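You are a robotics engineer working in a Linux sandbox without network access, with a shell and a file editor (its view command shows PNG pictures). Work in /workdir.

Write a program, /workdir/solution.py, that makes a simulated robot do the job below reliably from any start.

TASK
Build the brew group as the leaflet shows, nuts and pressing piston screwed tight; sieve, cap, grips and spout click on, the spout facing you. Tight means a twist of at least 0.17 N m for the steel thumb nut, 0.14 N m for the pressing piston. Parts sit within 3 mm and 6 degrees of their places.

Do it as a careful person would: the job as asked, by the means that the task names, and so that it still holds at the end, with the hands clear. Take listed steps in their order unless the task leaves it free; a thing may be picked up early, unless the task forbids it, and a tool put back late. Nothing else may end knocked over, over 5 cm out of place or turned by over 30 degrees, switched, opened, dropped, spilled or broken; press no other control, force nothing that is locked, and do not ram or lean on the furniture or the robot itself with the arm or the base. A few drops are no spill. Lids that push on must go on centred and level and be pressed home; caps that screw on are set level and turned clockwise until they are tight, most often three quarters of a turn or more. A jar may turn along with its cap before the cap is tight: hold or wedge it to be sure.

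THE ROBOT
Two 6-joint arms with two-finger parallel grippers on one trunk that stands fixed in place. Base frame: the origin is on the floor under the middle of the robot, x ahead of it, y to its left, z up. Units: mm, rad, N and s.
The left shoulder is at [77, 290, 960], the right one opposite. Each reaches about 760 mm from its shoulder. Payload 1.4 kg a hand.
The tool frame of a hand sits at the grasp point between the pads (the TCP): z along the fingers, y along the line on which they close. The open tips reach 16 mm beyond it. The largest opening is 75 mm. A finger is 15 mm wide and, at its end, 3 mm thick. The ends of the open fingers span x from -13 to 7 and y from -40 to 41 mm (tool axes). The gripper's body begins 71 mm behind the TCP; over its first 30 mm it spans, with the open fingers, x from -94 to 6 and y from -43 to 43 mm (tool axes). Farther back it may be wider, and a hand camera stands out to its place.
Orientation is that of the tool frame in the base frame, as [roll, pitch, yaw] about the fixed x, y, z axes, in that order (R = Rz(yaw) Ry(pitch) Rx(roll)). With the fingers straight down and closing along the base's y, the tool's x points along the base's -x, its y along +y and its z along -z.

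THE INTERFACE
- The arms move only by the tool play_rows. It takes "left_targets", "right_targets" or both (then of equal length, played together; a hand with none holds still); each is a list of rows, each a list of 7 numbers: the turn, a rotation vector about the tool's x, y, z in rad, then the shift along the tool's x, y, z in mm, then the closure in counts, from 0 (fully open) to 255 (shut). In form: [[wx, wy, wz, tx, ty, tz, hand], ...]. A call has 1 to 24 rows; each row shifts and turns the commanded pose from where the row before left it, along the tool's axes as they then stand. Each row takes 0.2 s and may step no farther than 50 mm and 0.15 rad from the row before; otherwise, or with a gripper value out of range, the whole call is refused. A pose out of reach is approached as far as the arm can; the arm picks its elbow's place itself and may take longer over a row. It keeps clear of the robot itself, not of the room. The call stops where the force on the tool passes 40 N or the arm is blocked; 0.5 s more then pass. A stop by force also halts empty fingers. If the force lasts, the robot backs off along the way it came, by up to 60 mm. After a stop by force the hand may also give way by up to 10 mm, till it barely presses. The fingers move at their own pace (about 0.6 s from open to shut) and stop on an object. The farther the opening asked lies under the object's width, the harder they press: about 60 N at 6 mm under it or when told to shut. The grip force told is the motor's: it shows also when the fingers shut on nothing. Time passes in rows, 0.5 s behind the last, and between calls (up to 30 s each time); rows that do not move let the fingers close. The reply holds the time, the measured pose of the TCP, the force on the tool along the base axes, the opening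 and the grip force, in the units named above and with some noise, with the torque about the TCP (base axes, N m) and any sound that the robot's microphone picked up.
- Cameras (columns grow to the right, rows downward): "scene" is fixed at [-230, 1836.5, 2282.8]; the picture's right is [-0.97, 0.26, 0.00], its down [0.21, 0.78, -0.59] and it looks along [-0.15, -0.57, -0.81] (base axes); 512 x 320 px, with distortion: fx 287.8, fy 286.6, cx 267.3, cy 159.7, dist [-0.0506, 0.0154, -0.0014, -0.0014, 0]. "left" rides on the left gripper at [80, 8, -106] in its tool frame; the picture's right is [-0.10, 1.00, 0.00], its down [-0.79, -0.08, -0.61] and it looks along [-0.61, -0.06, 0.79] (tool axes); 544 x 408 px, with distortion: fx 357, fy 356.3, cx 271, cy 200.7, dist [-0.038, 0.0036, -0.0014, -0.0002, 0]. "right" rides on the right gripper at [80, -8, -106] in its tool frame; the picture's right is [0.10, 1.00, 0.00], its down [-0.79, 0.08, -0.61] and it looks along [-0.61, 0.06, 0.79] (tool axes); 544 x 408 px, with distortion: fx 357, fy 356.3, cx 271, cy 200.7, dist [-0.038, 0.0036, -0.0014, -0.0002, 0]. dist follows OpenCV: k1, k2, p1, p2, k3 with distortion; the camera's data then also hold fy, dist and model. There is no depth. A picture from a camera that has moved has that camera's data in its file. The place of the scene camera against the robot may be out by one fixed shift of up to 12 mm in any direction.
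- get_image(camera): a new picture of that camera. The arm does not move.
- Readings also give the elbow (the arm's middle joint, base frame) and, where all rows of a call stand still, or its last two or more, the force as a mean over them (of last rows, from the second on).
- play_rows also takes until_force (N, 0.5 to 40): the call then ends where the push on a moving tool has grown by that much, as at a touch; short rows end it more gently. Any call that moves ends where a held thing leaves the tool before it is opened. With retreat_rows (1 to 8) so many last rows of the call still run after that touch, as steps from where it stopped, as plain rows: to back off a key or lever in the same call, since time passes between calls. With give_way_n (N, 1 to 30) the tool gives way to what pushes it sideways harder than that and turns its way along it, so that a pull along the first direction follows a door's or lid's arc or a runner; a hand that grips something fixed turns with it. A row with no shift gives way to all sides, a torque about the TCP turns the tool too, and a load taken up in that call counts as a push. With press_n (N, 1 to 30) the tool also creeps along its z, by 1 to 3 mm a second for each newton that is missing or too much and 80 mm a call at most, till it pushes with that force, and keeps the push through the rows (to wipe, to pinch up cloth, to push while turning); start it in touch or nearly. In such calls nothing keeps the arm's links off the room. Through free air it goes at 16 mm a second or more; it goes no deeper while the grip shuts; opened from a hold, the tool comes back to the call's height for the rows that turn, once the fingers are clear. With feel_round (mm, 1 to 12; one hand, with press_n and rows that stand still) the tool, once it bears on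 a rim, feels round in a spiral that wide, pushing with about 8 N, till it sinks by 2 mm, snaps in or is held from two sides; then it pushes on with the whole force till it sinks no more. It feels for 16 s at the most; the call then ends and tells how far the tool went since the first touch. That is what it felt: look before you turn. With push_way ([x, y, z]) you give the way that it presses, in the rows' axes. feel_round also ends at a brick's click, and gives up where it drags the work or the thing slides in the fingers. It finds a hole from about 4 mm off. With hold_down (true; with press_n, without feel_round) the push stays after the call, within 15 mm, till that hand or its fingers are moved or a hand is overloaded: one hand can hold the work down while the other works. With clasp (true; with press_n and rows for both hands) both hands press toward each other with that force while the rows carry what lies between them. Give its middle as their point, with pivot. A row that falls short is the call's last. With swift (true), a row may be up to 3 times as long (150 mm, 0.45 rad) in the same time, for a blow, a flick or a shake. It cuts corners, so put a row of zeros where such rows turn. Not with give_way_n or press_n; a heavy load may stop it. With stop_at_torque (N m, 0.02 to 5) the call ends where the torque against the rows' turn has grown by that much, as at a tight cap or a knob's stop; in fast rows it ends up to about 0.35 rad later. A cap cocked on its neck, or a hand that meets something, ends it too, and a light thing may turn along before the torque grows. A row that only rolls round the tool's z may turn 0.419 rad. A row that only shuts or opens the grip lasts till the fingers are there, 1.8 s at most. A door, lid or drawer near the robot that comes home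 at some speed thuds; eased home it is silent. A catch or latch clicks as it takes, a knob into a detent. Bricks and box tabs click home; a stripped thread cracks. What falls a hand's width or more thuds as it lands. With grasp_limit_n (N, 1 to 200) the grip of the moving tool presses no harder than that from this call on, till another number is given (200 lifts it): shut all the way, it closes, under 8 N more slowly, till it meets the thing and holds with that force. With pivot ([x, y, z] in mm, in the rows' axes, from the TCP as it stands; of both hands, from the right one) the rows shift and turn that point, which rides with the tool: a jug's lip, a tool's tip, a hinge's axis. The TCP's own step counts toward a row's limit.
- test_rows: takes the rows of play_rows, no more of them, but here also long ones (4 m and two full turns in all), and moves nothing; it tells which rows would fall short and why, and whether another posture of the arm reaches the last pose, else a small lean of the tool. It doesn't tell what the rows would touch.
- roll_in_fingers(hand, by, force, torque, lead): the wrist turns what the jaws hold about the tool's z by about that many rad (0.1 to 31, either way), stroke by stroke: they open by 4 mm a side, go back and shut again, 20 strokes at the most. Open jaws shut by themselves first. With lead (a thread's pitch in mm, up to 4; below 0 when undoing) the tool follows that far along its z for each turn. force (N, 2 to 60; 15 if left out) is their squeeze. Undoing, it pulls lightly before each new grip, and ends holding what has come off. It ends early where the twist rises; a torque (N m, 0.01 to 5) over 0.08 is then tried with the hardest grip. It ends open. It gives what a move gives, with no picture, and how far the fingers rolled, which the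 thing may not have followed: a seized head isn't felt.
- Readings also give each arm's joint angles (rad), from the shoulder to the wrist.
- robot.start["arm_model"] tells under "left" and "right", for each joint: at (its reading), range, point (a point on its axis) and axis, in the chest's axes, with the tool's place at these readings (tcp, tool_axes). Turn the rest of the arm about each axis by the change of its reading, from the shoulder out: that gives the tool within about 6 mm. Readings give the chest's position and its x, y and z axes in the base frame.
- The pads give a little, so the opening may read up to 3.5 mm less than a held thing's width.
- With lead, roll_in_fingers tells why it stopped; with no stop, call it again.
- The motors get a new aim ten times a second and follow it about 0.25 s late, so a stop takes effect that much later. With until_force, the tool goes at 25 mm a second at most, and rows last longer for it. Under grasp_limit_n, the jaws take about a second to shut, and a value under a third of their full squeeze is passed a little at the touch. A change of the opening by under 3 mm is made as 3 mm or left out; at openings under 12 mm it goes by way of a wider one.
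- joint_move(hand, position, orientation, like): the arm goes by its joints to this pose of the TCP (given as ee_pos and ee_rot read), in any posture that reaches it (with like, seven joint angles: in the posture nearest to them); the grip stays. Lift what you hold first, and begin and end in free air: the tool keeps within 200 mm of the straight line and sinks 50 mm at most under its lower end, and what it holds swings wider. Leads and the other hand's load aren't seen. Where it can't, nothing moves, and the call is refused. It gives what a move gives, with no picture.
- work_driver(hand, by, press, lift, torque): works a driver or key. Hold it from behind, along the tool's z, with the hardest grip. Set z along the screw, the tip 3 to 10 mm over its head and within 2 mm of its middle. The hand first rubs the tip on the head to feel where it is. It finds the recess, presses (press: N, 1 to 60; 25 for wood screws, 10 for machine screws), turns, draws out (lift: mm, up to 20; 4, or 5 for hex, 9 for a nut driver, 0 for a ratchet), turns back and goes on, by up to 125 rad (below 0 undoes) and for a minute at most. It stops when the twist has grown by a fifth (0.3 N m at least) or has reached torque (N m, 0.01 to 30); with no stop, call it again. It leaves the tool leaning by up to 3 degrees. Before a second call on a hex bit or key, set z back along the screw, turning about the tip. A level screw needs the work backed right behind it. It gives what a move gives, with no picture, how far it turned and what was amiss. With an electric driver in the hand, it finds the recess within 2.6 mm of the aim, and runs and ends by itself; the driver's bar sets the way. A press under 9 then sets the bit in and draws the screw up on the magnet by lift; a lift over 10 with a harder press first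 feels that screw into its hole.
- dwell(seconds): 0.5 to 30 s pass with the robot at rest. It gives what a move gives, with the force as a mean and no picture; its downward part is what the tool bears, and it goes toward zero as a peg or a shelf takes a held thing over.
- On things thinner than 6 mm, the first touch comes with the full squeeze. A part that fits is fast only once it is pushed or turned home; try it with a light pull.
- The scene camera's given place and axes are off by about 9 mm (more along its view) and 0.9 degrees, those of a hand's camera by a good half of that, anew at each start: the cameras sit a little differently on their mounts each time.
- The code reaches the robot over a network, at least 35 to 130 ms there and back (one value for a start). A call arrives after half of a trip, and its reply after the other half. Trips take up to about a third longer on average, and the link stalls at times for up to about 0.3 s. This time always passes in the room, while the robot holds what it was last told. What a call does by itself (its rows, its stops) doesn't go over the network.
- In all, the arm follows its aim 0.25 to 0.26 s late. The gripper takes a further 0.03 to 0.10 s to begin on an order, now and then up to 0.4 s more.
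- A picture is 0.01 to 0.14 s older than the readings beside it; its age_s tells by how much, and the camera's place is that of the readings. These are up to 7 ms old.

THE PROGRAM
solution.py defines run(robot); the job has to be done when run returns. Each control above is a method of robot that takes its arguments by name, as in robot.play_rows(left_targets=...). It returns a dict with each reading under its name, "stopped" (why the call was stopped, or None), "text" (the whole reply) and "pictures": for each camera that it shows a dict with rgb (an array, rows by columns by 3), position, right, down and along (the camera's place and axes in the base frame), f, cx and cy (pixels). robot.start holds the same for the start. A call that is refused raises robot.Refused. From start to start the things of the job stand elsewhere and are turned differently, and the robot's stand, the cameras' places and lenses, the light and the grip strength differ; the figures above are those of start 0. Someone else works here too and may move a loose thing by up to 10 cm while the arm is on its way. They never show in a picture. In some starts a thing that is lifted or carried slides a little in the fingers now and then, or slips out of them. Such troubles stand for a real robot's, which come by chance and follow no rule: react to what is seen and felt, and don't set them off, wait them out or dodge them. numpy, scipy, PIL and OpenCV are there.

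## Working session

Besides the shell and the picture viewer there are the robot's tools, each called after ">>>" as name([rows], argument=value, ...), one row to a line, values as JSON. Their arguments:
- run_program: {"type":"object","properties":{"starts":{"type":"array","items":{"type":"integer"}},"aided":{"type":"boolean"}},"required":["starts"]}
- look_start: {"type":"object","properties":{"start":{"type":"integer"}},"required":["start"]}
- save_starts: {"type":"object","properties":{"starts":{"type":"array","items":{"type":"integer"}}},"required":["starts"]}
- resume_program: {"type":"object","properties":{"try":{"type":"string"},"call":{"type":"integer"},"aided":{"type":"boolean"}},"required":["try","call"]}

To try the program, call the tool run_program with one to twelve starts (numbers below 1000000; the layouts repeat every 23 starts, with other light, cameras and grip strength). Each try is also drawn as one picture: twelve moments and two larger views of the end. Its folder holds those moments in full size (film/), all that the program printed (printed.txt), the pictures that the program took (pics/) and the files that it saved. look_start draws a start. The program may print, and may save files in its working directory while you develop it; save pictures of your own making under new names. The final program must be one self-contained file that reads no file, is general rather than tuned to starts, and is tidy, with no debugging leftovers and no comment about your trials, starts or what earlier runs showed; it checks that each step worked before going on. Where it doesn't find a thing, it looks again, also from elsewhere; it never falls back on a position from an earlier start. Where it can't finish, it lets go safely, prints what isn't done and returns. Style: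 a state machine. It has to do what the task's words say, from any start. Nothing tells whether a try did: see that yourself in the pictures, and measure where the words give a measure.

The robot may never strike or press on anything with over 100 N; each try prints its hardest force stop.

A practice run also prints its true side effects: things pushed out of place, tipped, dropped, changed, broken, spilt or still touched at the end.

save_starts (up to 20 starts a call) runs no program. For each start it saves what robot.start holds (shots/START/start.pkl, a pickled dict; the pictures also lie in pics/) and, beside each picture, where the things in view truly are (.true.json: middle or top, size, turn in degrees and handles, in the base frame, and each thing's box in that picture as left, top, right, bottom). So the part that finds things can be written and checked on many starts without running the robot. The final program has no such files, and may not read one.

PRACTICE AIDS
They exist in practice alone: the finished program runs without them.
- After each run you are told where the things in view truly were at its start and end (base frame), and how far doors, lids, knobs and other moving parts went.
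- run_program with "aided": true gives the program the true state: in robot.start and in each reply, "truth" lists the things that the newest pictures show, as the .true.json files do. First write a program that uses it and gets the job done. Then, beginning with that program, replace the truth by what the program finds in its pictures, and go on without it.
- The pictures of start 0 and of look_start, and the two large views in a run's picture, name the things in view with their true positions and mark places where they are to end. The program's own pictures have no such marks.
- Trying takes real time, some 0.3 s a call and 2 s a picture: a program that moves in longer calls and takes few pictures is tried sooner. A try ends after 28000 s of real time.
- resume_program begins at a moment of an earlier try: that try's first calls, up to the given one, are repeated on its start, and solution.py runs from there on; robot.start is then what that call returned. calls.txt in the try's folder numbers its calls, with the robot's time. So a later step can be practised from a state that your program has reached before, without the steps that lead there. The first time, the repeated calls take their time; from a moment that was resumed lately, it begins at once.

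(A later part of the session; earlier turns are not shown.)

```bash
cd /workdir && cat src/a_base.py src/b_solid.py src/c1_gripper.py src/c2_parts.py
```

```text
"""Builds the brew group with two soft arms and their hand cameras.

Every thing has a geometric model that is fitted to the edges in the pictures. The same fits calibrate
the arms, find the loose parts, tell how a part sits in the fingers and check it once it is placed.
Lengths are in mm, angles in rad, poses are 4 x 4 matrices in the robot's base frame.
"""
import itertools

import cv2
import numpy as np
from scipy.spatial import ConvexHull, cKDTree
from scipy.spatial.transform import Rotation

DEG = np.pi / 180
X, Y, Z = np.eye(3)


# ---------------------------------------------------------------- poses

def unit(v):
    v = np.asarray(v, float)
    return v / (np.linalg.norm(v, axis=-1, keepdims=True) + 1e-12)


def wrap(angle, period=2 * np.pi):
    return (angle + period / 2) % period - period / 2


def rot(vector):
    return cv2.Rodrigues(np.asarray(vector, float))[0]


def rotvec(R):
    return Rotation.from_matrix(R[..., :3, :3]).as_rotvec()


def pose(p=(0, 0, 0), R=None):
    T = np.eye(4)
    T[:3, 3] = p
    if R is not None:
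        T[:3, :3] = R
    return T


def shift(x=0.0, y=0.0, z=0.0):
    return pose((x, y, z))


def turn(axis, angle):
    return pose(R=rot(np.asarray(axis) * angle))


def inv(T):
    return pose(-T[:3, :3].T @ T[:3, 3], T[:3, :3].T)


def apply(T, points):
    return np.asarray(points) @ T[:3, :3].T + T[:3, 3]


def nudge(T, twist):
    """T moved by a shift and a turn along its own axes."""
    return T @ pose(twist[:3], rot(twist[3:]))


def offset(A, B):
    """The twist that nudges A to B."""
    D = inv(A) @ B
    return np.r_[D[:3, 3], rotvec(D)]


def yaw_of(T):
    return np.arctan2(T[1, 0], T[0, 0])


def angle_between(a, b):
    return np.arccos(np.clip(unit(a) @ unit(b), -1, 1))


def swing(a, b):
    """The smallest rotation that takes direction a to direction b."""
    axis = np.cross(a, b)
    if np.linalg.norm(axis) < 1e-9:
        axis = np.cross(a, X if abs(unit(a)[0]) < 0.9 else Y)
    return rot(unit(axis) * angle_between(a, b))


# ---------------------------------------------------------------- solids

def spread(length, spacing):
    """Evenly spread fractions along a length, ends left out."""
    count = max(1, int(length / spacing + 0.637))
    return (np.arange(count) + 0.5) / count


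class Hull:
    """A convex piece of a solid."""

    def __init__(self, corners):
        self.corners = np.array(corners, float)
        self.hull = ConvexHull(self.corners)
        equations = self.hull.equations
        self.planes = equations[np.unique(equations.round(3) + 0.0, axis=0, return_index=True)[1]]

    def creases(self, spacing):
        """Rows of point, tangent and the two face normals along the edges."""
        normals, found = self.hull.equations[:, :3], {}
        for face, others in enumerate(self.hull.neighbors):
            for k, other in enumerate(others):
                if normals[face] @ normals[other] < 0.999:
                    found[tuple(sorted(np.delete(self.hull.simplices[face], k)))] = normals[face], normals[other]
        rows = []
        for (i, j), (n1, n2) in sorted(found.items()):
            a, way = self.corners[i], self.corners[j] - self.corners[i]
            rows += [[a + s * way, unit(way), n1, n2] for s in spread(np.linalg.norm(way), spacing)]
        return np.array(rows)

    def surface(self, spacing):
        """Rows of point and normal on the faces."""
        rows = []
        for plane in self.planes:
            normal = plane[:3]
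            R = swing(Z, normal)
            flat = self.corners[abs(self.corners @ normal + plane[3]) < 0.01] @ R
            low, size = flat.min(0), np.ptp(flat, axis=0)
            grid = np.array(list(itertools.product(spread(size[0], spacing), spread(size[1], spacing), [0])))
            points = (low + grid * size) @ R.T
            rows += [[p, normal] for p in points[self.distance(points) < 0.02]]
        return np.array(rows)

    def distance(self, points):
        return (points @ self.planes[:, :3].T + self.planes[:, 3]).max(-1)

    def holds(self, points):
        return self.distance(points) < 0

    def hides(self, points, eye):
        a = points @ self.planes[:, :3].T + self.planes[:, 3]
        b = self.planes[:, :3] @ eye + self.planes[:, 3] - a + 1e-12
        t = -a / b
        return np.where(b < 0, t, 0).max(1).clip(0) < np.where(b > 0, t, 1).min(1).clip(None, 1)


def box(x, y, z):
    return Hull(list(itertools.product(x, y, z)))


class Turned:
    """A turned piece of a solid: a closed profile of (radius, height), counter-clockwise, round the z of T."""

    def __init__(self, profile, T=None):
        self.T = np.eye(4) if T is None else T
        self.back = inv(self.T)
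        self.a = np.array(profile, float)
        self.way = np.roll(self.a, -1, 0) - self.a
        self.normal = unit(self.way[:, ::-1] * [1, -1])

    def _ring(self, rz, angles, placed=True):
        local = np.stack(np.broadcast_arrays(rz[0] * np.cos(angles), rz[0] * np.sin(angles), rz[1]), -1)
        return apply(self.T, local) if placed else local @ self.T[:3, :3].T

    def along(self, spacing):
        """Rows of (radius, height, radial normal, axial normal) along the profile."""
        return np.array([[*(a + s * way), *n] for a, way, n in zip(self.a, self.way, self.normal)
                         for s in spread(np.linalg.norm(way), spacing) if a[0] + s * way[0] > 0.01])

    def creases(self, spacing):
        rows = []
        for a, n1, n2 in zip(self.a, np.roll(self.normal, 1, 0), self.normal):
            if a[0] > 0.01:
                angles = 2 * np.pi * spread(2 * np.pi * a[0], min(spacing, a[0] / 2.1))
                rows.append(np.stack([self._ring(a, angles), self._ring((1, 0), angles + np.pi / 2, False),
                                      self._ring(n1, angles, False), self._ring(n2, angles, False)], 1))
        return np.concatenate(rows)

    def surface(self, spacing):
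        rows = []
        for row in self.along(spacing):
            angles = 2 * np.pi * spread(2 * np.pi * row[0], spacing)
            rows.append(np.stack([self._ring(row[:2], angles), self._ring(row[2:], angles, False)], 1))
        return np.concatenate(rows)

    def outline(self, rows, eye):
        """Point, tangent and normal where the lines of sight graze the given rows of the profile."""
        e = apply(self.back, eye)
        r, z, nr, nz = rows.T
        cos = (r + nz * (z - e[2]) / nr) / (np.hypot(e[0], e[1]) + 1e-9)
        keep = abs(cos) < 0.98
        half = np.arccos(cos[keep])
        angles = np.arctan2(e[1], e[0]) + np.r_[half, -half]
        r, z, nr, nz = np.tile(rows[keep], (2, 1)).T
        return self._ring((r, z), angles), self._ring((-nz, nr), angles, False), self._ring((nr, nz), angles, False)

    def distance(self, points):
        p = apply(self.back, points)
        d = np.stack([np.hypot(p[:, 0], p[:, 1]), p[:, 2]], 1)[:, None] - self.a
        s = ((d * self.way).sum(2) / (self.way ** 2).sum(1)).clip(0, 1)
        return np.linalg.norm(d - s[..., None] * self.way, axis=2).min(1) * np.where(self.holds(points), -1, 1)

    def holds(self, points):
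        p = apply(self.back, points)
        r, z = np.hypot(p[..., 0], p[..., 1])[..., None], p[..., 2:]
        s = (z - self.a[:, 1]) / (self.way[:, 1] + 1e-12)
        return ((s >= 0) & (s < 1) & (self.a[:, 0] + s * self.way[:, 0] > r)).sum(-1) % 2 == 1

    def hides(self, points, eye):
        p = apply(self.back, points)
        d = apply(self.back, eye) - p
        middle = np.array([0, 0, (self.a[:, 1].min() + self.a[:, 1].max()) / 2])
        reach = np.hypot(self.a[:, 0], self.a[:, 1] - middle[2]).max()
        t = (((middle - p) * d).sum(1) / (d * d).sum(1)).clip(0, 1)
        near = np.linalg.norm(p + t[:, None] * d - middle, axis=1) < reach
        p, d = p[near], d[near]
        pp, pd, dd = [(u[:, :2] * v[:, :2]).sum(1, keepdims=True) for u, v in ((p, p), (p, d), (d, d))]
        nr, nz = self.normal.T
        e, f = (self.normal * self.a).sum(1) - nz * p[:, 2:], -nz * d[:, 2:]
        a, b, c = nr ** 2 * dd - f * f + 1e-12, nr ** 2 * pd - e * f, nr ** 2 * pp - e * e
        square = np.where(abs(nr) < 1e-6, 0, b * b - a * c)
        hit = np.zeros(len(p), bool)
        for sign in (-1, 1):
            t = (-b + sign * np.sqrt(square.clip(0))) / a
            dr = np.sqrt((pp + t * (2 * pd + t * dd)).clip(0)) - self.a[:, 0]
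            dz = p[:, 2:] + t * d[:, 2:] - self.a[:, 1]
            s = (dr * self.way[:, 0] + dz * self.way[:, 1]) / (self.way ** 2).sum(1)
            hit |= ((square >= 0) & (t > 0) & (t < 1) & (s >= 0) & (s <= 1) & (abs(dr * nr + dz * nz) < 0.01)).any(1)
        near[near] = hit
        return near


def rod(radius, low, high, T=None):
    return Turned([(0, low), (radius, low), (radius, high), (0, high)], T)


def tube(inner, outer, low, high, T=None):
    return Turned([(inner, low), (outer, low), (outer, high), (inner, high)], T)


def drawn(corners, normal, spacing=1.5):
    """Edge rows for a closed line on a face: a label, or the mouth of a hole."""
    corners = np.array(corners, float)
    return np.array([[a + s * (b - a), unit(b - a), normal, normal] for a, b in zip(corners, np.roll(corners, -1, 0))
                     for s in spread(np.linalg.norm(b - a), spacing)])


def mouth(centre, normal, radius):
    angles = 2 * np.pi * spread(2 * np.pi * radius, 1.0)
    R, zero = swing(Z, normal), 0 * angles
    out, across = np.c_[np.cos(angles), np.sin(angles), zero] @ R.T, np.c_[-np.sin(angles), np.cos(angles), zero] @ R.T
    normals = np.tile(normal, (len(angles), 1))
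    return np.stack([centre + radius * out, across, normals, normals], 1)


class Solid:
    """A rigid shape, with points along its edges (for the pictures) and on its faces (for clearances)."""

    def __init__(self, pieces, marks=(), spacing=1.2, grain=3.0):
        self.pieces = pieces
        rows = np.concatenate([piece.creases(spacing) for piece in pieces])
        angles = 2 * np.pi * spread(16, 1)[:, None, None]
        around = rows[:, 0] + 0.1 * (np.cos(angles) * rows[:, 2] + np.sin(angles) * np.cross(rows[:, 1], rows[:, 2]))
        filled = self.holds(around).sum(0)
        self.creases = np.concatenate([rows[(filled != 8) & (filled != 16)], *marks])
        self.flanks = [(piece, piece.along(spacing)) for piece in pieces if isinstance(piece, Turned)]
        self.flanks = [(piece, rows[rows[:, 2] > 0.1]) for piece, rows in self.flanks]
        faces = np.concatenate([piece.surface(grain) for piece in pieces])
        self.faces = faces[~self.holds(faces[:, 0] + 0.1 * faces[:, 1])]
        cloud = np.concatenate([self.creases[:, 0], self.faces[:, 0]])
        self.extremes = cloud[ConvexHull(cloud).vertices]
        self.cloud = cloud[np.unique((cloud / grain).round(), axis=0, return_index=True)[1]]
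        self.middle = (cloud.min(0) + cloud.max(0)) / 2
        self.radius = np.linalg.norm(cloud - self.middle, axis=1).max()

    def without_foot(self):
        """Drops the edges on the table from those that are fitted: the shadow there shifts them."""
        self.creases = self.creases[self.creases[:, 0, 2] > 0.5]
        return self

    def distance(self, points):
        """How far each point lies outside, at the least; below zero inside."""
        return np.min([piece.distance(points) for piece in self.pieces], 0)

    def holds(self, points):
        return np.any([piece.holds(points) for piece in self.pieces], 0)

    def hides(self, points, eye):
        """Which of the points this solid hides from the eye, all in its own frame."""
        d = eye - points
        t = (((self.middle - points) * d).sum(1) / (d * d).sum(1)).clip(0, 1)
        near = np.linalg.norm(points + t[:, None] * d - self.middle, axis=1) < self.radius + 1
        if near.any():
            near[near] = np.any([piece.hides(points[near], eye) for piece in self.pieces], 0)
        return near

    def edges(self, eye):
        """Point, tangent, outward direction and 'is on the outline' for the edges that the eye sees."""
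        p, t, n1, n2 = self.creases.transpose(1, 0, 2)
        f1, f2 = ((eye - p) * n1).sum(1) > 0, ((eye - p) * n2).sum(1) > 0
        front = f1 | f2
        found = [(p[front], t[front], unit(n1 + n2)[front], (f1 != f2)[front])]
        for piece, rows in self.flanks:
            p, t, n = piece.outline(rows, eye)
            found.append((p, t, n, np.ones(len(p), bool)))
        p, t, n, rim = [np.concatenate(column) for column in zip(*found)]
        seen = ~self.hides(p + 0.15 * n, eye)
        return p[seen], t[seen], n[seen], rim[seen]


# ---------------------------------------------------------------- the gripper's shape (tool frame)

HANDS = ("left", "right")
SIDE = {"left": 1, "right": -1}
OTHER = {"left": "right", "right": "left"}
WIDEST = 75.0
TIP = 15.3
FINGER_LEVELS = (  # z, back x, front x, inner y, outer y; y counts from the face of the tip
    (TIP, -5.75, 6.5, 0.0, 2.73), (-11.4, -30.9, 6.3, 1.0, 7.53), (-42.0, -56.0, 6.05, 2.3, 20.4),
    (-54.2, -94.0, 5.95, 2.8, 25.55), (-61.9, -94.0, 5.9, 3.1, 24.75))


def finger_solid(hand, side):
    """One finger with its slide, as it stands when the gripper is shut."""
    slices = [[(x, side * y, level[0]) for x in level[1:3] for y in level[3:]] for level in FINGER_LEVELS]
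    slide = box((-44, 6) if side == SIDE[hand] else (-94, -44), (-35.5 * side, 24 * side), (-78, -62.5))
    return Solid([Hull(a + b) for a, b in zip(slices, slices[1:])] + [slide], spacing=2.5, grain=4.0)


def nominal_mount(hand):
    s = SIDE[hand]
    axes = np.c_[[-0.098 * s, 0.995, 0], [-0.787, -0.0775 * s, -0.612], [-0.609, -0.06 * s, 0.791]]
    return pose([79.5, 7.8 * s, -106.5], Rotation.from_matrix(axes).as_matrix())


def finger_outline(hand, width):
    """Points and tangents along the fingers' outline as the hand's own camera sees it."""
    outer = [np.array([front, y, z]) for z, _, front, _, y in FINGER_LEVELS]
    back = np.array([(-5.75, -0.07, TIP), (-27.15, 0.85, -7), (-41.73, 1.62, -26), (-55.95, 2.28, -42)])
    lip, root = np.array([6.5, -0.07, TIP]), outer[4]
    both = [(outer[0], outer[1], 14), (outer[1], outer[3], 30), (lip, outer[0], 2), (lip, back[0], 6),
            (back[0], back[1], 16), (back[1], back[2], 14)]
    with_slide = [((5.9, -15, -63.07), (5.9, -28, -63.07), 14), ((3, -35.4, -65), (3, -35.4, -70), 5)]
    plain = [(outer[3], root, 6), (back[2], back[3], 10), (root, root - 14 * X, 12), (root - 19 * Y, root - 3 * Y, 12)]
    rows = []
    for side in (1, -1):
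        for a, b, count in both + (with_slide if side == SIDE[hand] else plain):
            way = np.subtract(b, a)
            rows += [np.array([a + (0.08 + 0.84 * s) * way + width / 2 * Y, unit(way)]) * [1, side, 1]
                     for s in spread(count, 1)]
    return np.array(rows).transpose(1, 0, 2)


FINGERS = {(hand, side): finger_solid(hand, side) for hand in HANDS for side in (1, -1)}
PALM = Solid([box((-87, -1), (-48, 48), (-92, -74)), rod(31, -205, -92, shift(-44))], spacing=6.0, grain=9.0)
CAMERA_ARM = Solid([box((-14, 80), (-12, 12), (-124, -110)), box((70, 108), (-22, 22), (-136, -98))], spacing=6.0, grain=9.0)


# ---------------------------------------------------------------- the things' shapes
# Each stands on its origin as it does in the brew group; the label and the spout face -y.

TABLE = 740.0
BOARD_TOP = TABLE + 8
BOARD_HALF = np.array([145.0, 135.0])
ROD_X, ROD_TOP, FRAME_X, TAB_X = 40.0, 139.5, 56.3, 67.3
PIN_HOLE = np.array([6.0, -13.1, 26.3])
LYING = turn(X, -np.pi / 2)


def base_solid():
    pieces = [box((-92, 92), (-62, 62), (0, 10.2)), box((-65.9, 65.9), (-32.15, 32.15), (10.2, 13.1)),
              box((-13.1, 13.1), (-13.1, 13.1), (13.1, 39.3))]
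    for s in (1, -1):
        pieces += [rod(7.45, 13.1, 39.9, shift(s * ROD_X)),
                   Turned([(0, 39.9), (3.95, 39.9), (3.95, ROD_TOP - 2), (2.5, ROD_TOP), (0, ROD_TOP)], shift(s * ROD_X))]
        for t in (1, -1):
            walls = ((50, 62.6, 26.75, 29.4), (50, 52.7, 17.1, 26.75), (59.9, 62.6, 17.1, 26.75))
            pieces += [box((s * x0, s * x1), (t * y0, t * y1), (13.1, 36)) for x0, x1, y0, y1 in walls]
    label = drawn([(-85.5, -59, 10.2), (-6.9, -59, 10.2), (-6.9, -45.7, 10.2), (-85.5, -45.7, 10.2)], Z, 2)
    solid = Solid(pieces, [label, mouth(39.3 * Z, Z, 6.2), mouth(PIN_HOLE, -Y, 2.6), mouth(PIN_HOLE * [1, -1, 1], Y, 2.6)], 2)
    return solid.without_foot()


def cylinder_solid():
    pieces = [Turned([(19.8, 0), (23.55, 0), (23.55, 38.6), (26, 38.6), (26, 43.1), (25.2, 43.9), (22.8, 43.9), (19.8, 40.8)])]
    for s in (1, -1):
        pieces += [tube(4.65, 7.95, 0, 19.6, shift(s * ROD_X)), box((s * 22, s * 34), (-2, 2), (0, 19.6))]
    return Solid(pieces)


def plate_solid():
    pieces = [tube(19.9, 22.6, 2.9, 10)]
    for s in (1, -1):
        pieces += [box((-58, 58), (s * 26, s * 28), (8, 11.5)), box((s * TAB_X - 2.7, s * TAB_X + 2.7), (-8, 8), (8, 14.5))]
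    slab = box((-76, 76), (-28, 28), (3, 8))
    return Solid(pieces + [slab], [mouth([s * ROD_X, 0, 8], Z, 4.65) for s in (1, -1)], 1.6)


def grip_solid():
    head = Hull([(s * x, t * y, z) for s in (1, -1) for t in (1, -1)
                 for x, y, z in ((6.9, 14.9, 8.6), (6.9, 14.9, 13.4), (5.7, 13.7, 14.6))])
    slot = drawn([(-3.2, -8.5, 0), (3.2, -8.5, 0), (3.2, 8.5, 0), (-3.2, 8.5, 0)], -Z, 1.0)
    return Solid([box((-7, 7), (-15, 15), (0, 8)), head], [slot])


BASE = base_solid()
BOARD = Solid([box(*np.c_[-BOARD_HALF, BOARD_HALF], (0, 8))], spacing=4.0, grain=40.0).without_foot()
SOLIDS = {
    "ejector piston": Solid([Turned([
        (0, 0), (4.9, 0), (5.85, 1), (5.85, 7.7), (2.65, 7.7), (2.65, 17.9), (5.85, 17.9), (5.85, 29.3), (18.8, 29.3),
        (18.8, 33.9), (14.75, 33.9), (14.75, 43.5), (13.3, 45), (0, 45)])]),
    "locking pin": Solid([Turned([
        (0, -30), (6, -30), (6.95, -29), (6.95, -10.8), (4.4, -10.8), (4.4, 0), (2.3, 0), (2.3, 29), (1.3, 30.2),
        (0, 30.2)], LYING)]),
    "piston ring": Solid([Turned([
        (16.2, 0), (18.5, 0), (19.5, 1), (19.5, 5), (18.5, 6), (16.2, 6), (15.3, 5), (15.3, 1)])]),
    "sieve": Solid([Turned([(0, 4.5), (15.2, 4.5), (15.2, 0), (18.9, 0), (18.9, 6), (18, 6.9), (0, 6.9)])]),
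    "cylinder": cylinder_solid(),
    "spring": Solid([tube(4.9, 6.7, 0, 58)]),
    "side frame": Solid([box((-2.9, 2.9), (-25.9, 25.9), (0, 105.8))], spacing=1.6),
    "head plate": plate_solid(),
    "thumb nut": Solid([Turned([(4.25, 0), (8, 0), (8, 4.5), (12.3, 4.5), (12.3, 14.1), (11.5, 14.9), (4.25, 14.9)])]),
    "pressing piston": Solid([Turned([
        (0, 0), (18.1, 0), (19.1, 1), (19.1, 26), (23, 26), (23, 29.3), (13.6, 29.3), (13.6, 39.5), (13.9, 39.8),
        (13.9, 59.6), (6.35, 59.6), (6.35, 40), (0, 40)])]),
    "plunger": Solid([Turned([(0, 0), (4.7, 0), (5.9, 1.2), (5.9, 28.7), (4.6, 30), (0, 30)])]),
    "cap": Solid([Turned([
        (0, 10), (6.2, 10), (6.2, 1.5), (7.5, 0), (11.95, 0), (11.95, 13.8), (10.5, 14.9), (3.9, 14.9), (3.9, 22.8),
        (2.9, 23.8), (0, 23.8)])]),
    "spout": Solid([Turned([(0, 9), (4.3, 9), (4.3, 0), (7.9, 0), (7.9, 17.5), (6.4, 19), (0, 19)]),
                    Turned([(0, 5), (4, 5), (4, 31.1), (3.2, 31.9), (0, 31.9)], shift(z=14.1) @ inv(LYING))]),
    "grip": grip_solid(),
}
```

```bash
cd /workdir && cat src/d_vision.py src/e_kinematics.py src/f_arm.py src/z_dev.py
```

```text
# ---------------------------------------------------------------- fitting solids to pictures

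class Link:
    """One pose in a chain of poses. With a spread (six sigmas along its own axes, or a covariance) a fit may move it."""

    def __init__(self, T, spread=None):
        self.T, self.prior, self.information = T.copy(), T.copy(), None
        if spread is not None:
            spread = np.asarray(spread, float)
            self.information = np.diag(spread ** -2) if spread.ndim == 1 else np.linalg.inv(spread)
        self.covariance = None


def sigmas(length, degrees):
    return np.r_[np.broadcast_to(length, 3), np.broadcast_to(degrees, 3) * DEG]


def chained(links):
    T = np.eye(4)
    for link in links:
        T = T @ link.T
    return T


class Picture:
    """A camera's picture with its lens."""

    def __init__(self, data):
        self.rgb = np.ascontiguousarray(data["rgb"])
        self.height, self.width = self.rgb.shape[:2]
        self.f = np.array([data["f"], data.get("fy", data["f"])])
        self.centre = np.array([data["cx"], data["cy"]])
        self.dist = np.array(data.get("dist", np.zeros(5)), float)
        self.smooth = cv2.GaussianBlur(self.rgb.astype(np.float32), (0, 0), 0.6)
        self.fields = {}

    def project(self, points):
        k1, k2, p1, p2, _ = self.dist
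        x, y = np.moveaxis((points[..., :2] / points[..., 2:].clip(5)).clip(-1.6, 1.6), -1, 0)
        r = x * x + y * y
        gain = 1 + r * (k1 + r * k2)
        return np.stack([x * gain + 2 * p1 * x * y + p2 * (r + 2 * x * x),
                         y * gain + 2 * p2 * x * y + p1 * (r + 2 * y * y)], -1) * self.f + self.centre

    def rays(self, pixels):
        rays = np.c_[(np.reshape(pixels, (-1, 2)) - self.centre) / self.f, np.ones(np.size(pixels) // 2)]
        for _ in range(3):
            rays[:, :2] += (np.reshape(pixels, (-1, 2)) - self.project(rays)) / self.f
        return rays

    def inside(self, pixels, margin=3):
        return ((pixels > margin) & (pixels < [self.width - 1 - margin, self.height - 1 - margin])).all(-1)

    def sample(self, pixels, image=None):
        grid = np.asarray(pixels, np.float32).reshape(len(pixels), -1, 2)
        image = self.smooth if image is None else image
        values = cv2.remap(image, grid, None, cv2.INTER_LINEAR, borderMode=cv2.BORDER_REPLICATE)
        return values.reshape(np.shape(pixels)[:-1] + image.shape[2:])

    def field(self, blur):
        """Edge strength as a vector at twice the edge's angle, so that crossing edges cancel."""
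        if not self.fields:
            gx, gy = cv2.Sobel(self.smooth, -1, 1, 0) / 8, cv2.Sobel(self.smooth, -1, 0, 1) / 8
            mean = np.full((1, 3), 1 / 3)
            xx, yy, xy, level = [cv2.transform(a, mean) for a in (gx * gx, gy * gy, gx * gy, self.smooth)]
            peak = cv2.dilate(xx + yy, np.ones((3, 3))) + (1.5 + 0.025 * level) ** 2
            self.fields[0] = np.dstack([xx - yy, 2 * xy]) / peak[..., None]
        if blur not in self.fields:
            self.fields[blur] = cv2.GaussianBlur(self.fields[0], (0, 0), blur)
        return self.fields[blur]

    def nearest_edges(self, pixels, normals, reach):
        """For each pixel, how far along its normal the likeliest edge lies, and how clear that edge is (0 to 1)."""
        steps = np.arange(-reach - 1.5, reach + 1.6, 0.5)
        line = pixels[:, None] + steps[:, None] * normals[:, None]
        aside = (normals[:, ::-1] * [1, -1])[:, None]
        left, middle, right = [self.sample(line + s * aside) for s in (-1, 0, 1)]
        profile = (left + middle + right) / 3
        across = ((profile[:, 2:] - profile[:, :-2]) ** 2).mean(2)
        lengthwise = ((left - right)[:, 1:-1] ** 2).mean(2) / 4
        slope = np.sqrt(across)
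        noise = (1.2 + 0.02 * profile[:, 1:-1].mean(2)) ** 2
        clear = (across / (across + 5 * lengthwise + noise))[:, 1:-1]
        before, here, after = slope[:, :-2], slope[:, 1:-1], slope[:, 2:]
        steps = steps[2:-2]
        worth = ((here >= before) & (here > after)) * clear * np.sqrt(here) * np.exp(-(steps / reach) ** 2)
        best = (np.arange(len(pixels)), worth.argmax(1))
        fine = 0.25 * (before - after)[best] / ((before - 2 * here + after)[best] - 1e-6)
        return steps[best[1]] + fine.clip(-0.5, 0.5), clear[best] * (worth[best] > 0)


class Shown:
    """A solid at the end of a chain of links. With no weight it only hides others."""

    def __init__(self, solid, links, weight=1.0):
        self.solid, self.links, self.weight = solid, links, weight


class View:
    """A picture, the chain of links to its camera, and what it shows."""

    def __init__(self, picture, camera, shown=()):
        self.picture, self.camera, self.shown = picture, camera, list(shown)

    def hidden(self, points, but=None):
        """Which points (base frame) lie behind one of the shown solids."""
        eye, hidden = chained(self.camera)[:3, 3], np.zeros(len(points), bool)
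        for other in self.shown:
            if other is not but:
                back = inv(chained(other.links))
                hidden |= other.solid.hides(apply(back, points), apply(back, eye))
        return hidden

    def edges(self, item, most=500):
        """The edge points of an item that this view sees, in the item's frame."""
        T = chained(item.links)
        to_camera = inv(chained(self.camera)) @ T
        edges = item.solid.edges(inv(to_camera)[:3, 3])
        ahead = apply(to_camera, edges[0])
        keep = np.flatnonzero((ahead[:, 2] > 20) & self.picture.inside(self.picture.project(ahead)))
        keep = keep[~self.hidden(apply(T, edges[0][keep] + 0.3 * edges[2][keep]), item)]
        if len(keep) > most:
            keep = keep[np.linspace(0, len(keep) - 1, most).astype(int)]
        return [column[keep] for column in edges]

    def traced(self, item, edges):
        """Where edge points fall: in the camera's frame, as pixels, and their outward normals in the picture."""
        to_camera = inv(chained(self.camera)) @ chained(item.links)
        points = apply(to_camera, edges[0])
        pixels = self.picture.project(points)
        along, out = [self.picture.project(points + 0.05 * way @ to_camera[:3, :3].T) - pixels for way in edges[1:3]]
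        normals = unit(along[:, ::-1] * [1, -1])
        return points, pixels, normals * np.where((normals * out).sum(1) < 0, -1, 1)[:, None]

    def best_shift(self, pixels, normals, reach, step=1, weights=None):
        """The shift of a set of edge pixels that lays it best on the picture's edges, and its score."""
        span = np.arange(-(reach // step), reach // step + 1) * step
        shifts = np.stack(np.meshgrid(span, span), -1).reshape(-1, 2)
        weights = np.ones(len(pixels)) if weights is None else weights
        doubled = np.c_[normals[:, 0] ** 2 - normals[:, 1] ** 2, 2 * normals[:, 0] * normals[:, 1]] * weights[:, None]
        field = self.picture.sample(shifts[:, None].astype(np.float32) + pixels.astype(np.float32),
                                    self.picture.field(0.8 * step))
        scores = field.reshape(len(shifts), -1) @ doubled.ravel().astype(np.float32) / weights.sum()
        return shifts[scores.argmax()], float(scores.max())

    def support(self, item, outline_only=True):
        """The share of an item's edge points that lie on an edge of the picture, and how many are in view."""
        edges = self.edges(item)
        if outline_only:
            edges = [column[edges[3]] for column in edges]
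        if len(edges[0]) < 5:
            return 0.0, 0
        _, pixels, normals = self.traced(item, edges)
        miss, clear = self.picture.nearest_edges(pixels, normals, 2)
        return float(np.mean(clear * np.exp(-(miss / 1.2) ** 2))), len(miss)


def chain_columns(links, points, pulls):
    """For each movable link of a chain, how its twist moves the points along their pulls."""
    T = np.eye(4)
    for link in links:
        T = T @ link.T
        if link.information is not None:
            yield link, np.c_[pulls @ T[:3, :3], np.cross(points - T[:3, 3], pulls) @ T[:3, :3]]


def fit(views, reaches=(5, 3, 2, 1.5), most=400):
    """Moves the movable links until the edges of the shown solids lie on those of the pictures."""
    pairs = [(view, item) for view in views for item in view.shown if item.weight]
    links = {id(link): link for view, item in pairs for link in view.camera + item.links
             if link.information is not None}
    slots = {key: slice(6 * k, 6 * k + 6) for k, key in enumerate(links)}
    size, edges = 6 * len(links), {}
    for round_, reach in enumerate(reaches):
        rows, misses, weights = [np.zeros((0, size))], [[]], [[]]
        for k, (view, item) in enumerate(pairs):
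            if round_ % 2 == 0:
                edges[k] = view.edges(item, most)
            if len(edges[k][0]) < 5:
                continue
            points, pixels, normals = view.traced(item, edges[k])
            miss, clear = view.picture.nearest_edges(pixels, normals, reach)
            flat = normals * view.picture.f / points[:, 2:]
            camera = chained(view.camera)
            pulls = np.c_[flat, -(flat * points[:, :2]).sum(1) / points[:, 2]] @ camera[:3, :3].T
            J = np.zeros((len(miss), size))
            for sign, chain in ((1, item.links), (-1, view.camera)):
                for link, columns in chain_columns(chain, apply(camera, points), pulls):
                    J[:, slots[id(link)]] += sign * columns
            rows.append(J)
            misses.append(miss)
            weights.append(item.weight * clear ** 2 * np.where(edges[k][3], 1.0, 0.6))
        J, miss, weight = np.concatenate(rows), np.concatenate(misses), np.concatenate(weights)
        prior, pull = np.zeros((size, size)), np.zeros(size)
        for key, link in links.items():
            prior[slots[key], slots[key]] = link.information
            pull[slots[key]] = link.information @ offset(link.T, link.prior)
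        step = np.zeros(size)
        for scale in (0.6, 0.4, 0.3):
            weighted = J.T * (weight / (1 + ((miss - J @ step) / (scale * reach)) ** 2))
            normal = weighted @ J + prior
            step = np.linalg.solve(normal, weighted @ miss + pull)
        for key, link in links.items():
            link.T = nudge(link.T, step[slots[key]])
    covariance = np.linalg.inv(normal)
    for key, link in links.items():
        link.covariance = covariance[slots[key], slots[key]]


# ---------------------------------------------------------------- the arm's kinematics
# Joints: yaw, shoulder, elbow, wrist pitch, wrist lean and roll, counted alike for both arms.

SHOULDERS = {hand: np.array([60.0, 300.0 * SIDE[hand], 960.0]) for hand in HANDS}
AXES = (2, 1, 1, 1, 0, 2)
LIMBS = np.array([[0, 0, 0], [20, 0, 0], [0, 0, 264], [-60, 0, 245], [0, 0, -74], [0, 0, 0]], float)
WRIST_TO_TOOL = pose([-44, 0, -166.3], np.diag([-1.0, 1, -1]))
PITCH_ZERO = np.array([0, 0, 0, np.pi, 0, 0])
JOINT_RANGE = np.array([[-2.4, -1.2, 0.42, -1.535, -1.535, -2.059], [2.4, 2.05, 3.0, 1.535, 1.535, 2.059]])


def about(axis, angles):
    """Rotation matrices about a coordinate axis."""
    i, j = (axis + 1) % 3, (axis + 2) % 3
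    R = np.zeros(np.shape(angles) + (3, 3))
    R[..., axis, axis] = 1
    R[..., i, i] = R[..., j, j] = np.cos(angles)
    R[..., j, i] = np.sin(angles)
    R[..., i, j] = -R[..., j, i]
    return R


def joint_frames(hand, q):
    """The tool's pose, and each joint's place and axis, for one set of joint angles or a stack of them."""
    q = np.asarray(q) - PITCH_ZERO
    R, p, places, axes = np.broadcast_to(np.eye(3), q.shape[:-1] + (3, 3)), SHOULDERS[hand], [], []
    for k, axis in enumerate(AXES):
        p = p + R @ LIMBS[k]
        R = R @ about(axis, q[..., k])
        places.append(p)
        axes.append(R[..., axis])
    T = np.zeros(q.shape[:-1] + (4, 4))
    T[..., :3, :3], T[..., :3, 3], T[..., 3, 3] = R, p, 1
    return T @ WRIST_TO_TOOL, np.stack(places, -2), np.stack(axes, -2)


def forward(hand, q):
    return joint_frames(hand, q)[0]


def jacobian(hand, q):
    """How the joints shift and turn the tool, along the base axes."""
    T, places, axes = joint_frames(hand, q)
    return np.c_[np.cross(axes, T[:3, 3] - places), axes].T


def inverse(hand, T):
    """The joint angles for a tool pose or a stack of them. Out of reach, the elbow comes out straight."""
    W = T @ inv(WRIST_TO_TOOL)
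    w = W[..., :3, 3] - SHOULDERS[hand]
    yaw = np.arctan2(w[..., 1], w[..., 0])
    R = about(2, -yaw) @ W[..., :3, :3]
    pitch, lean = np.arctan2(R[..., 0, 2], R[..., 2, 2]), -np.arcsin(R[..., 1, 2].clip(-1, 1))
    roll = np.arctan2(R[..., 1, 0], R[..., 1, 1])
    out = np.hypot(w[..., 0], w[..., 1]) - LIMBS[4, 2] * np.sin(pitch) - LIMBS[1, 0]
    up = w[..., 2] - LIMBS[4, 2] * np.cos(pitch)
    upper, fore = np.linalg.norm(LIMBS[2:4], axis=1)
    bend = np.arccos(((out ** 2 + up ** 2 - upper ** 2 - fore ** 2) / (2 * upper * fore)).clip(-1, 1))
    shoulder = np.arctan2(out, up) - np.arctan2(fore * np.sin(bend), upper + fore * np.cos(bend))
    elbow = bend - np.arctan2(LIMBS[3, 0], LIMBS[3, 2])
    return np.stack([yaw, shoulder, elbow, np.pi + pitch - shoulder - elbow, lean, roll], -1)


def leeway(q):
    """How far the nearest joint is from the end of its range."""
    return np.minimum(q - JOINT_RANGE[0], JOINT_RANGE[1] - q).min(-1)


def read_joints(hand, reading):
    """The joint angles that best agree with both the joints and the tool pose of a reading."""
    raw, s = reading[hand + "_joint angles"], SIDE[hand]
    q = np.array([-s * raw[0], raw[1], raw[3], raw[4], s * (raw[5] - np.pi / 2), s * raw[6]])
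    miss = reading[hand + "_ee_pos"] - forward(hand, q)[:3, 3]
    J = jacobian(hand, q)[:3]
    return q + J.T @ np.linalg.solve(J @ J.T + 200.0 ** 2 * np.eye(3), miss)


# ---------------------------------------------------------------- one arm: where it truly is, and how to command it

STIFFNESS = np.array([80, 80, 80, 10, 10, 10]) * 1000.0  # N mm for each rad
FRICTION = np.array([7.2, 20, 9.5, 10.7, 11.5, 11]) / 1000  # how far a moving joint trails its command
DROOP = np.array([0, 3, 0.5, 1.7, 0, 0]) / 1000
BACKLASH = np.array([2.7, 1.0, 0.3, 0.2, 1.3, 1.2]) / 1000
FLEX = np.array([0, 0.7, 4.0, 5.0, 3.0, 0]) / 1e6  # bend that the motors do not see, rad for each N mm
# An arm's errors: six joint offsets, the shift of its foot and the tilt of its foot.
ERROR_MEAN = np.array([0, 0.018, 0, 0, 0, 0, 0, 0, 0, 0, -0.018])
ERROR_SPREAD = np.array([0.01, 0.012, 0.015, 0.06, 0.03, 0.05, 15, 8, 8, 0.005, 0.01])


def weight_bend(hand, q):
    """How much more than in mid-reach the arm's own weight bends its joints."""
    T, places, axes = joint_frames(hand, q)
    loads = ((places[1:3].mean(0), 14, 1), (places[2:4].mean(0), 10, 2), (places[3], 4.5, 3), (places[4], 4, 4),
             (apply(T, [-40, 0, -100]), 7, 5))
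    torques = sum(weight * (np.cross(point - places, -Z) * axes).sum(1) * (np.arange(6) <= last)
                  for point, weight, last in loads)
    return FLEX * (torques - [0, 9500, 5500, 400, 0, 0])


def foot(hand, errors):
    return pose(SHOULDERS[hand] + errors[6:9], rot([*errors[9:11], 0])) @ pose(-SHOULDERS[hand])


def true_pose(hand, q, errors):
    return foot(hand, errors) @ forward(hand, q + errors[:6])


class Arm:
    def __init__(self, hand, reading):
        self.hand, self.errors, self.mount = hand, ERROR_MEAN.copy(), nominal_mount(hand)
        self.q = read_joints(hand, reading)
        self.aim, self.slack = self.q.copy(), np.zeros(6)
        self.width, self.closure = reading[hand + "_gripper_width"], 0
        self.held, self.in_hand = None, None

    def note(self, reading, aims):
        """Takes in a reading after the joints were sent along the aims."""
        q, moved = self.q, self.q + self.slack
        for aim in aims:
            q = q.clip(aim + DROOP - FRICTION, aim + DROOP + FRICTION)
            moved = moved.clip(q - BACKLASH, q + BACKLASH)
        self.q, self.width = read_joints(self.hand, reading), reading[self.hand + "_gripper_width"]
        self.slack = (moved - q) if len(aims) else self.slack
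        self.aim = aims[-1] if len(aims) else self.aim

    @property
    def bent(self):
        """The joint angles with their play and bend."""
        return self.q + self.slack + weight_bend(self.hand, self.q)

    @property
    def tool(self):
        return true_pose(self.hand, self.bent, self.errors)

    def pose_at(self, q):
        return true_pose(self.hand, q + weight_bend(self.hand, q), self.errors)

    def rough_joints(self, T):
        return inverse(self.hand, inv(foot(self.hand, self.errors)) @ T) - self.errors[:6]

    def joints_for(self, T):
        q = self.rough_joints(T)
        return q - weight_bend(self.hand, q)

    def lead(self, path):
        """Aims that lie far enough ahead of a path for the joints to follow it against their friction and play."""
        aims, q, ahead = [], self.q + self.slack, (self.aim + DROOP - self.q - self.slack).clip(-FRICTION, FRICTION) / 2
        for target in path:
            moves = abs(target - q) > 0.0003
            ahead = np.where(moves, np.sign(target - q) * (FRICTION + BACKLASH), ahead)
            q = np.where(moves, target, q)
            aims.append(target + ahead - DROOP)
        return aims

    def pushing(self, q, force, point=None):
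        """What to add to an aim so that the tool pushes with a force at a point."""
        J = jacobian(self.hand, q)
        torque = np.zeros(3) if point is None else np.cross(point - self.pose_at(q)[:3, 3], force)
        return J.T @ np.r_[force, torque] / STIFFNESS

    def rows(self, aims, closures):
        poses = forward(self.hand, np.array([self.aim, *aims]))
        steps = [offset(a, b) for a, b in zip(poses, poses[1:])]
        return [[*map(float, step[3:]), *map(float, step[:3]), int(closure)] for step, closure in zip(steps, closures)]

    def shapes(self, width=None):
        """The gripper's solids with their poses in the tool frame."""
        half = (self.width if width is None else width) / 2
        return [(FINGERS[self.hand, s], shift(y=s * half)) for s in (1, -1)] + [(PALM, np.eye(4)), (CAMERA_ARM, np.eye(4))]

    def balls(self, q):
        """Centres and radii of balls that cover the upper arm, the forearm and the wrist."""
        places = apply(foot(self.hand, self.errors), joint_frames(self.hand, q + self.errors[:6])[1])
        centres = np.r_[np.linspace(places[1], places[2], 5), np.linspace(places[2], places[3], 7)[1:], places[4:5]]
        return centres, np.r_[np.full(5, 60.0), np.full(5, 45.0), 55, 62]


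def closure_for(width):
    return int(round(255 * (1 - np.clip(width, 0, WIDEST) / WIDEST)))


def stepped(hand, waypoints, length=40.0, angle=0.13):
    """The straight joint path through the waypoints, cut into steps no longer than given; the first is left out."""
    path = []
    for a, b in zip(waypoints, waypoints[1:]):
        poses = forward(hand, np.linspace(a, b, 9))
        far = np.linalg.norm(np.diff(poses[:, :3, 3], axis=0), axis=1).max() / length
        wide = np.linalg.norm(rotvec(poses[:-1, :3, :3].transpose(0, 2, 1) @ poses[1:, :3, :3]), axis=1).max() / angle
        path += list(np.linspace(a, b, int(8 * max(far, wide)) + 2)[1:])
    return path


class Body:
    """The robot's two arms, and the calls that move them."""

    def __init__(self, robot):
        self.robot, self.reading = robot, robot.start
        self.arms = {hand: Arm(hand, robot.start) for hand in HANDS}
        self.sounds = ""

    def other(self, arm):
        return self.arms[OTHER[arm.hand]]

    def rest(self, arm):
        """Makes the arm's command its present pose."""
        T = forward(arm.hand, arm.q.clip(*JOINT_RANGE))
        self.reading = self.robot.joint_move(hand=arm.hand, position=T[:3, 3].tolist(),
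                                             orientation=Rotation.from_matrix(T[:3, :3]).as_euler("xyz").tolist())
        arm.note(self.reading, [arm.q.clip(*JOINT_RANGE)])

    def play(self, arm, aims, closure=None, **options):
        """Sends aims to an arm, one a row. Tells whether all of them were carried out."""
        arm.closure = arm.closure if closure is None else closure
        aims = stepped(arm.hand, [arm.aim, *np.clip(aims, *JOINT_RANGE)], 49, 0.147)
        for first in range(0, len(aims), 24):
            batch = aims[first:first + 24]
            rows = arm.rows(batch, [arm.closure] * len(batch))
            self.reading = self.robot.play_rows(**{arm.hand + "_targets": rows}, **options)
            self.sounds += self.reading["text"]
            arm.note(self.reading, batch)
            self.other(arm).note(self.reading, [])
            trace_call(arm, self.reading)
            if self.reading["stopped"] or "out of reach" in self.reading["text"]:
                self.rest(arm)
                return False
        return True

    def follow(self, arm, waypoints, length=40.0, closure=None):
        """Moves along straight joint paths and eases into the last waypoint."""
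        path = stepped(arm.hand, [arm.q + arm.slack, *waypoints], length, 0.125)
        before = path[-2] if len(path) > 1 else arm.q + arm.slack
        return self.play(arm, arm.lead(path[:-1] + [0.2 * before + 0.8 * path[-1], path[-1], path[-1]]), closure)

    def line(self, arm, target, length=15.0, closure=None):
        """Moves the tool in a straight line."""
        start = arm.tool
        twist = offset(start, target)
        count = int(np.linalg.norm(twist[:3]) / (0.95 * length)) + 1
        return self.follow(arm, [arm.joints_for(nudge(start, twist * k / count)) for k in range(1, count + 1)], length, closure)

    def settle(self, arm, target, point=(0, 0, 0), within=0.5, tries=4):
        """Corrects the last small error at a point of the tool, as the joints read it."""
        goal = arm.joints_for(target)
        for _ in range(tries):
            if np.linalg.norm(apply(arm.tool, point) - apply(target, point)) < within:
                break
            miss, ahead = goal - arm.q - arm.slack, arm.aim + DROOP - arm.q
            onward = miss * ahead > 0.5 * abs(miss) * FRICTION
            aim = np.where(onward, arm.aim + miss, goal + np.sign(miss) * (0.9 * FRICTION + BACKLASH) - DROOP)
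            self.play(arm, [np.where(abs(miss) > 0.0005, aim, arm.aim)])

    def grip(self, arm, width, force=200):
        """Opens the fingers to a width, or with a width of zero shuts them with a force."""
        return self.play(arm, [arm.aim], closure_for(width), grasp_limit_n=force)


# development hooks (stripped by the build)
import pickle, sys, time
LOG = []
def trace(*a):
    print('%6.1f' % time.process_time(), *[np.round(x, 2).tolist() if isinstance(x, (np.ndarray, float, np.floating)) else x for x in a], flush=True)
def trace_call(arm, r):
    extra = [l for l in r['text'].split('\n') if l and not l.startswith(('left_', 'right_', 'time', 'chest', 'left joints', 'right joints'))]
    if extra or r['stopped']: trace('   !', arm.hand, r['time'], r['stopped'], str(extra)[:330])
```

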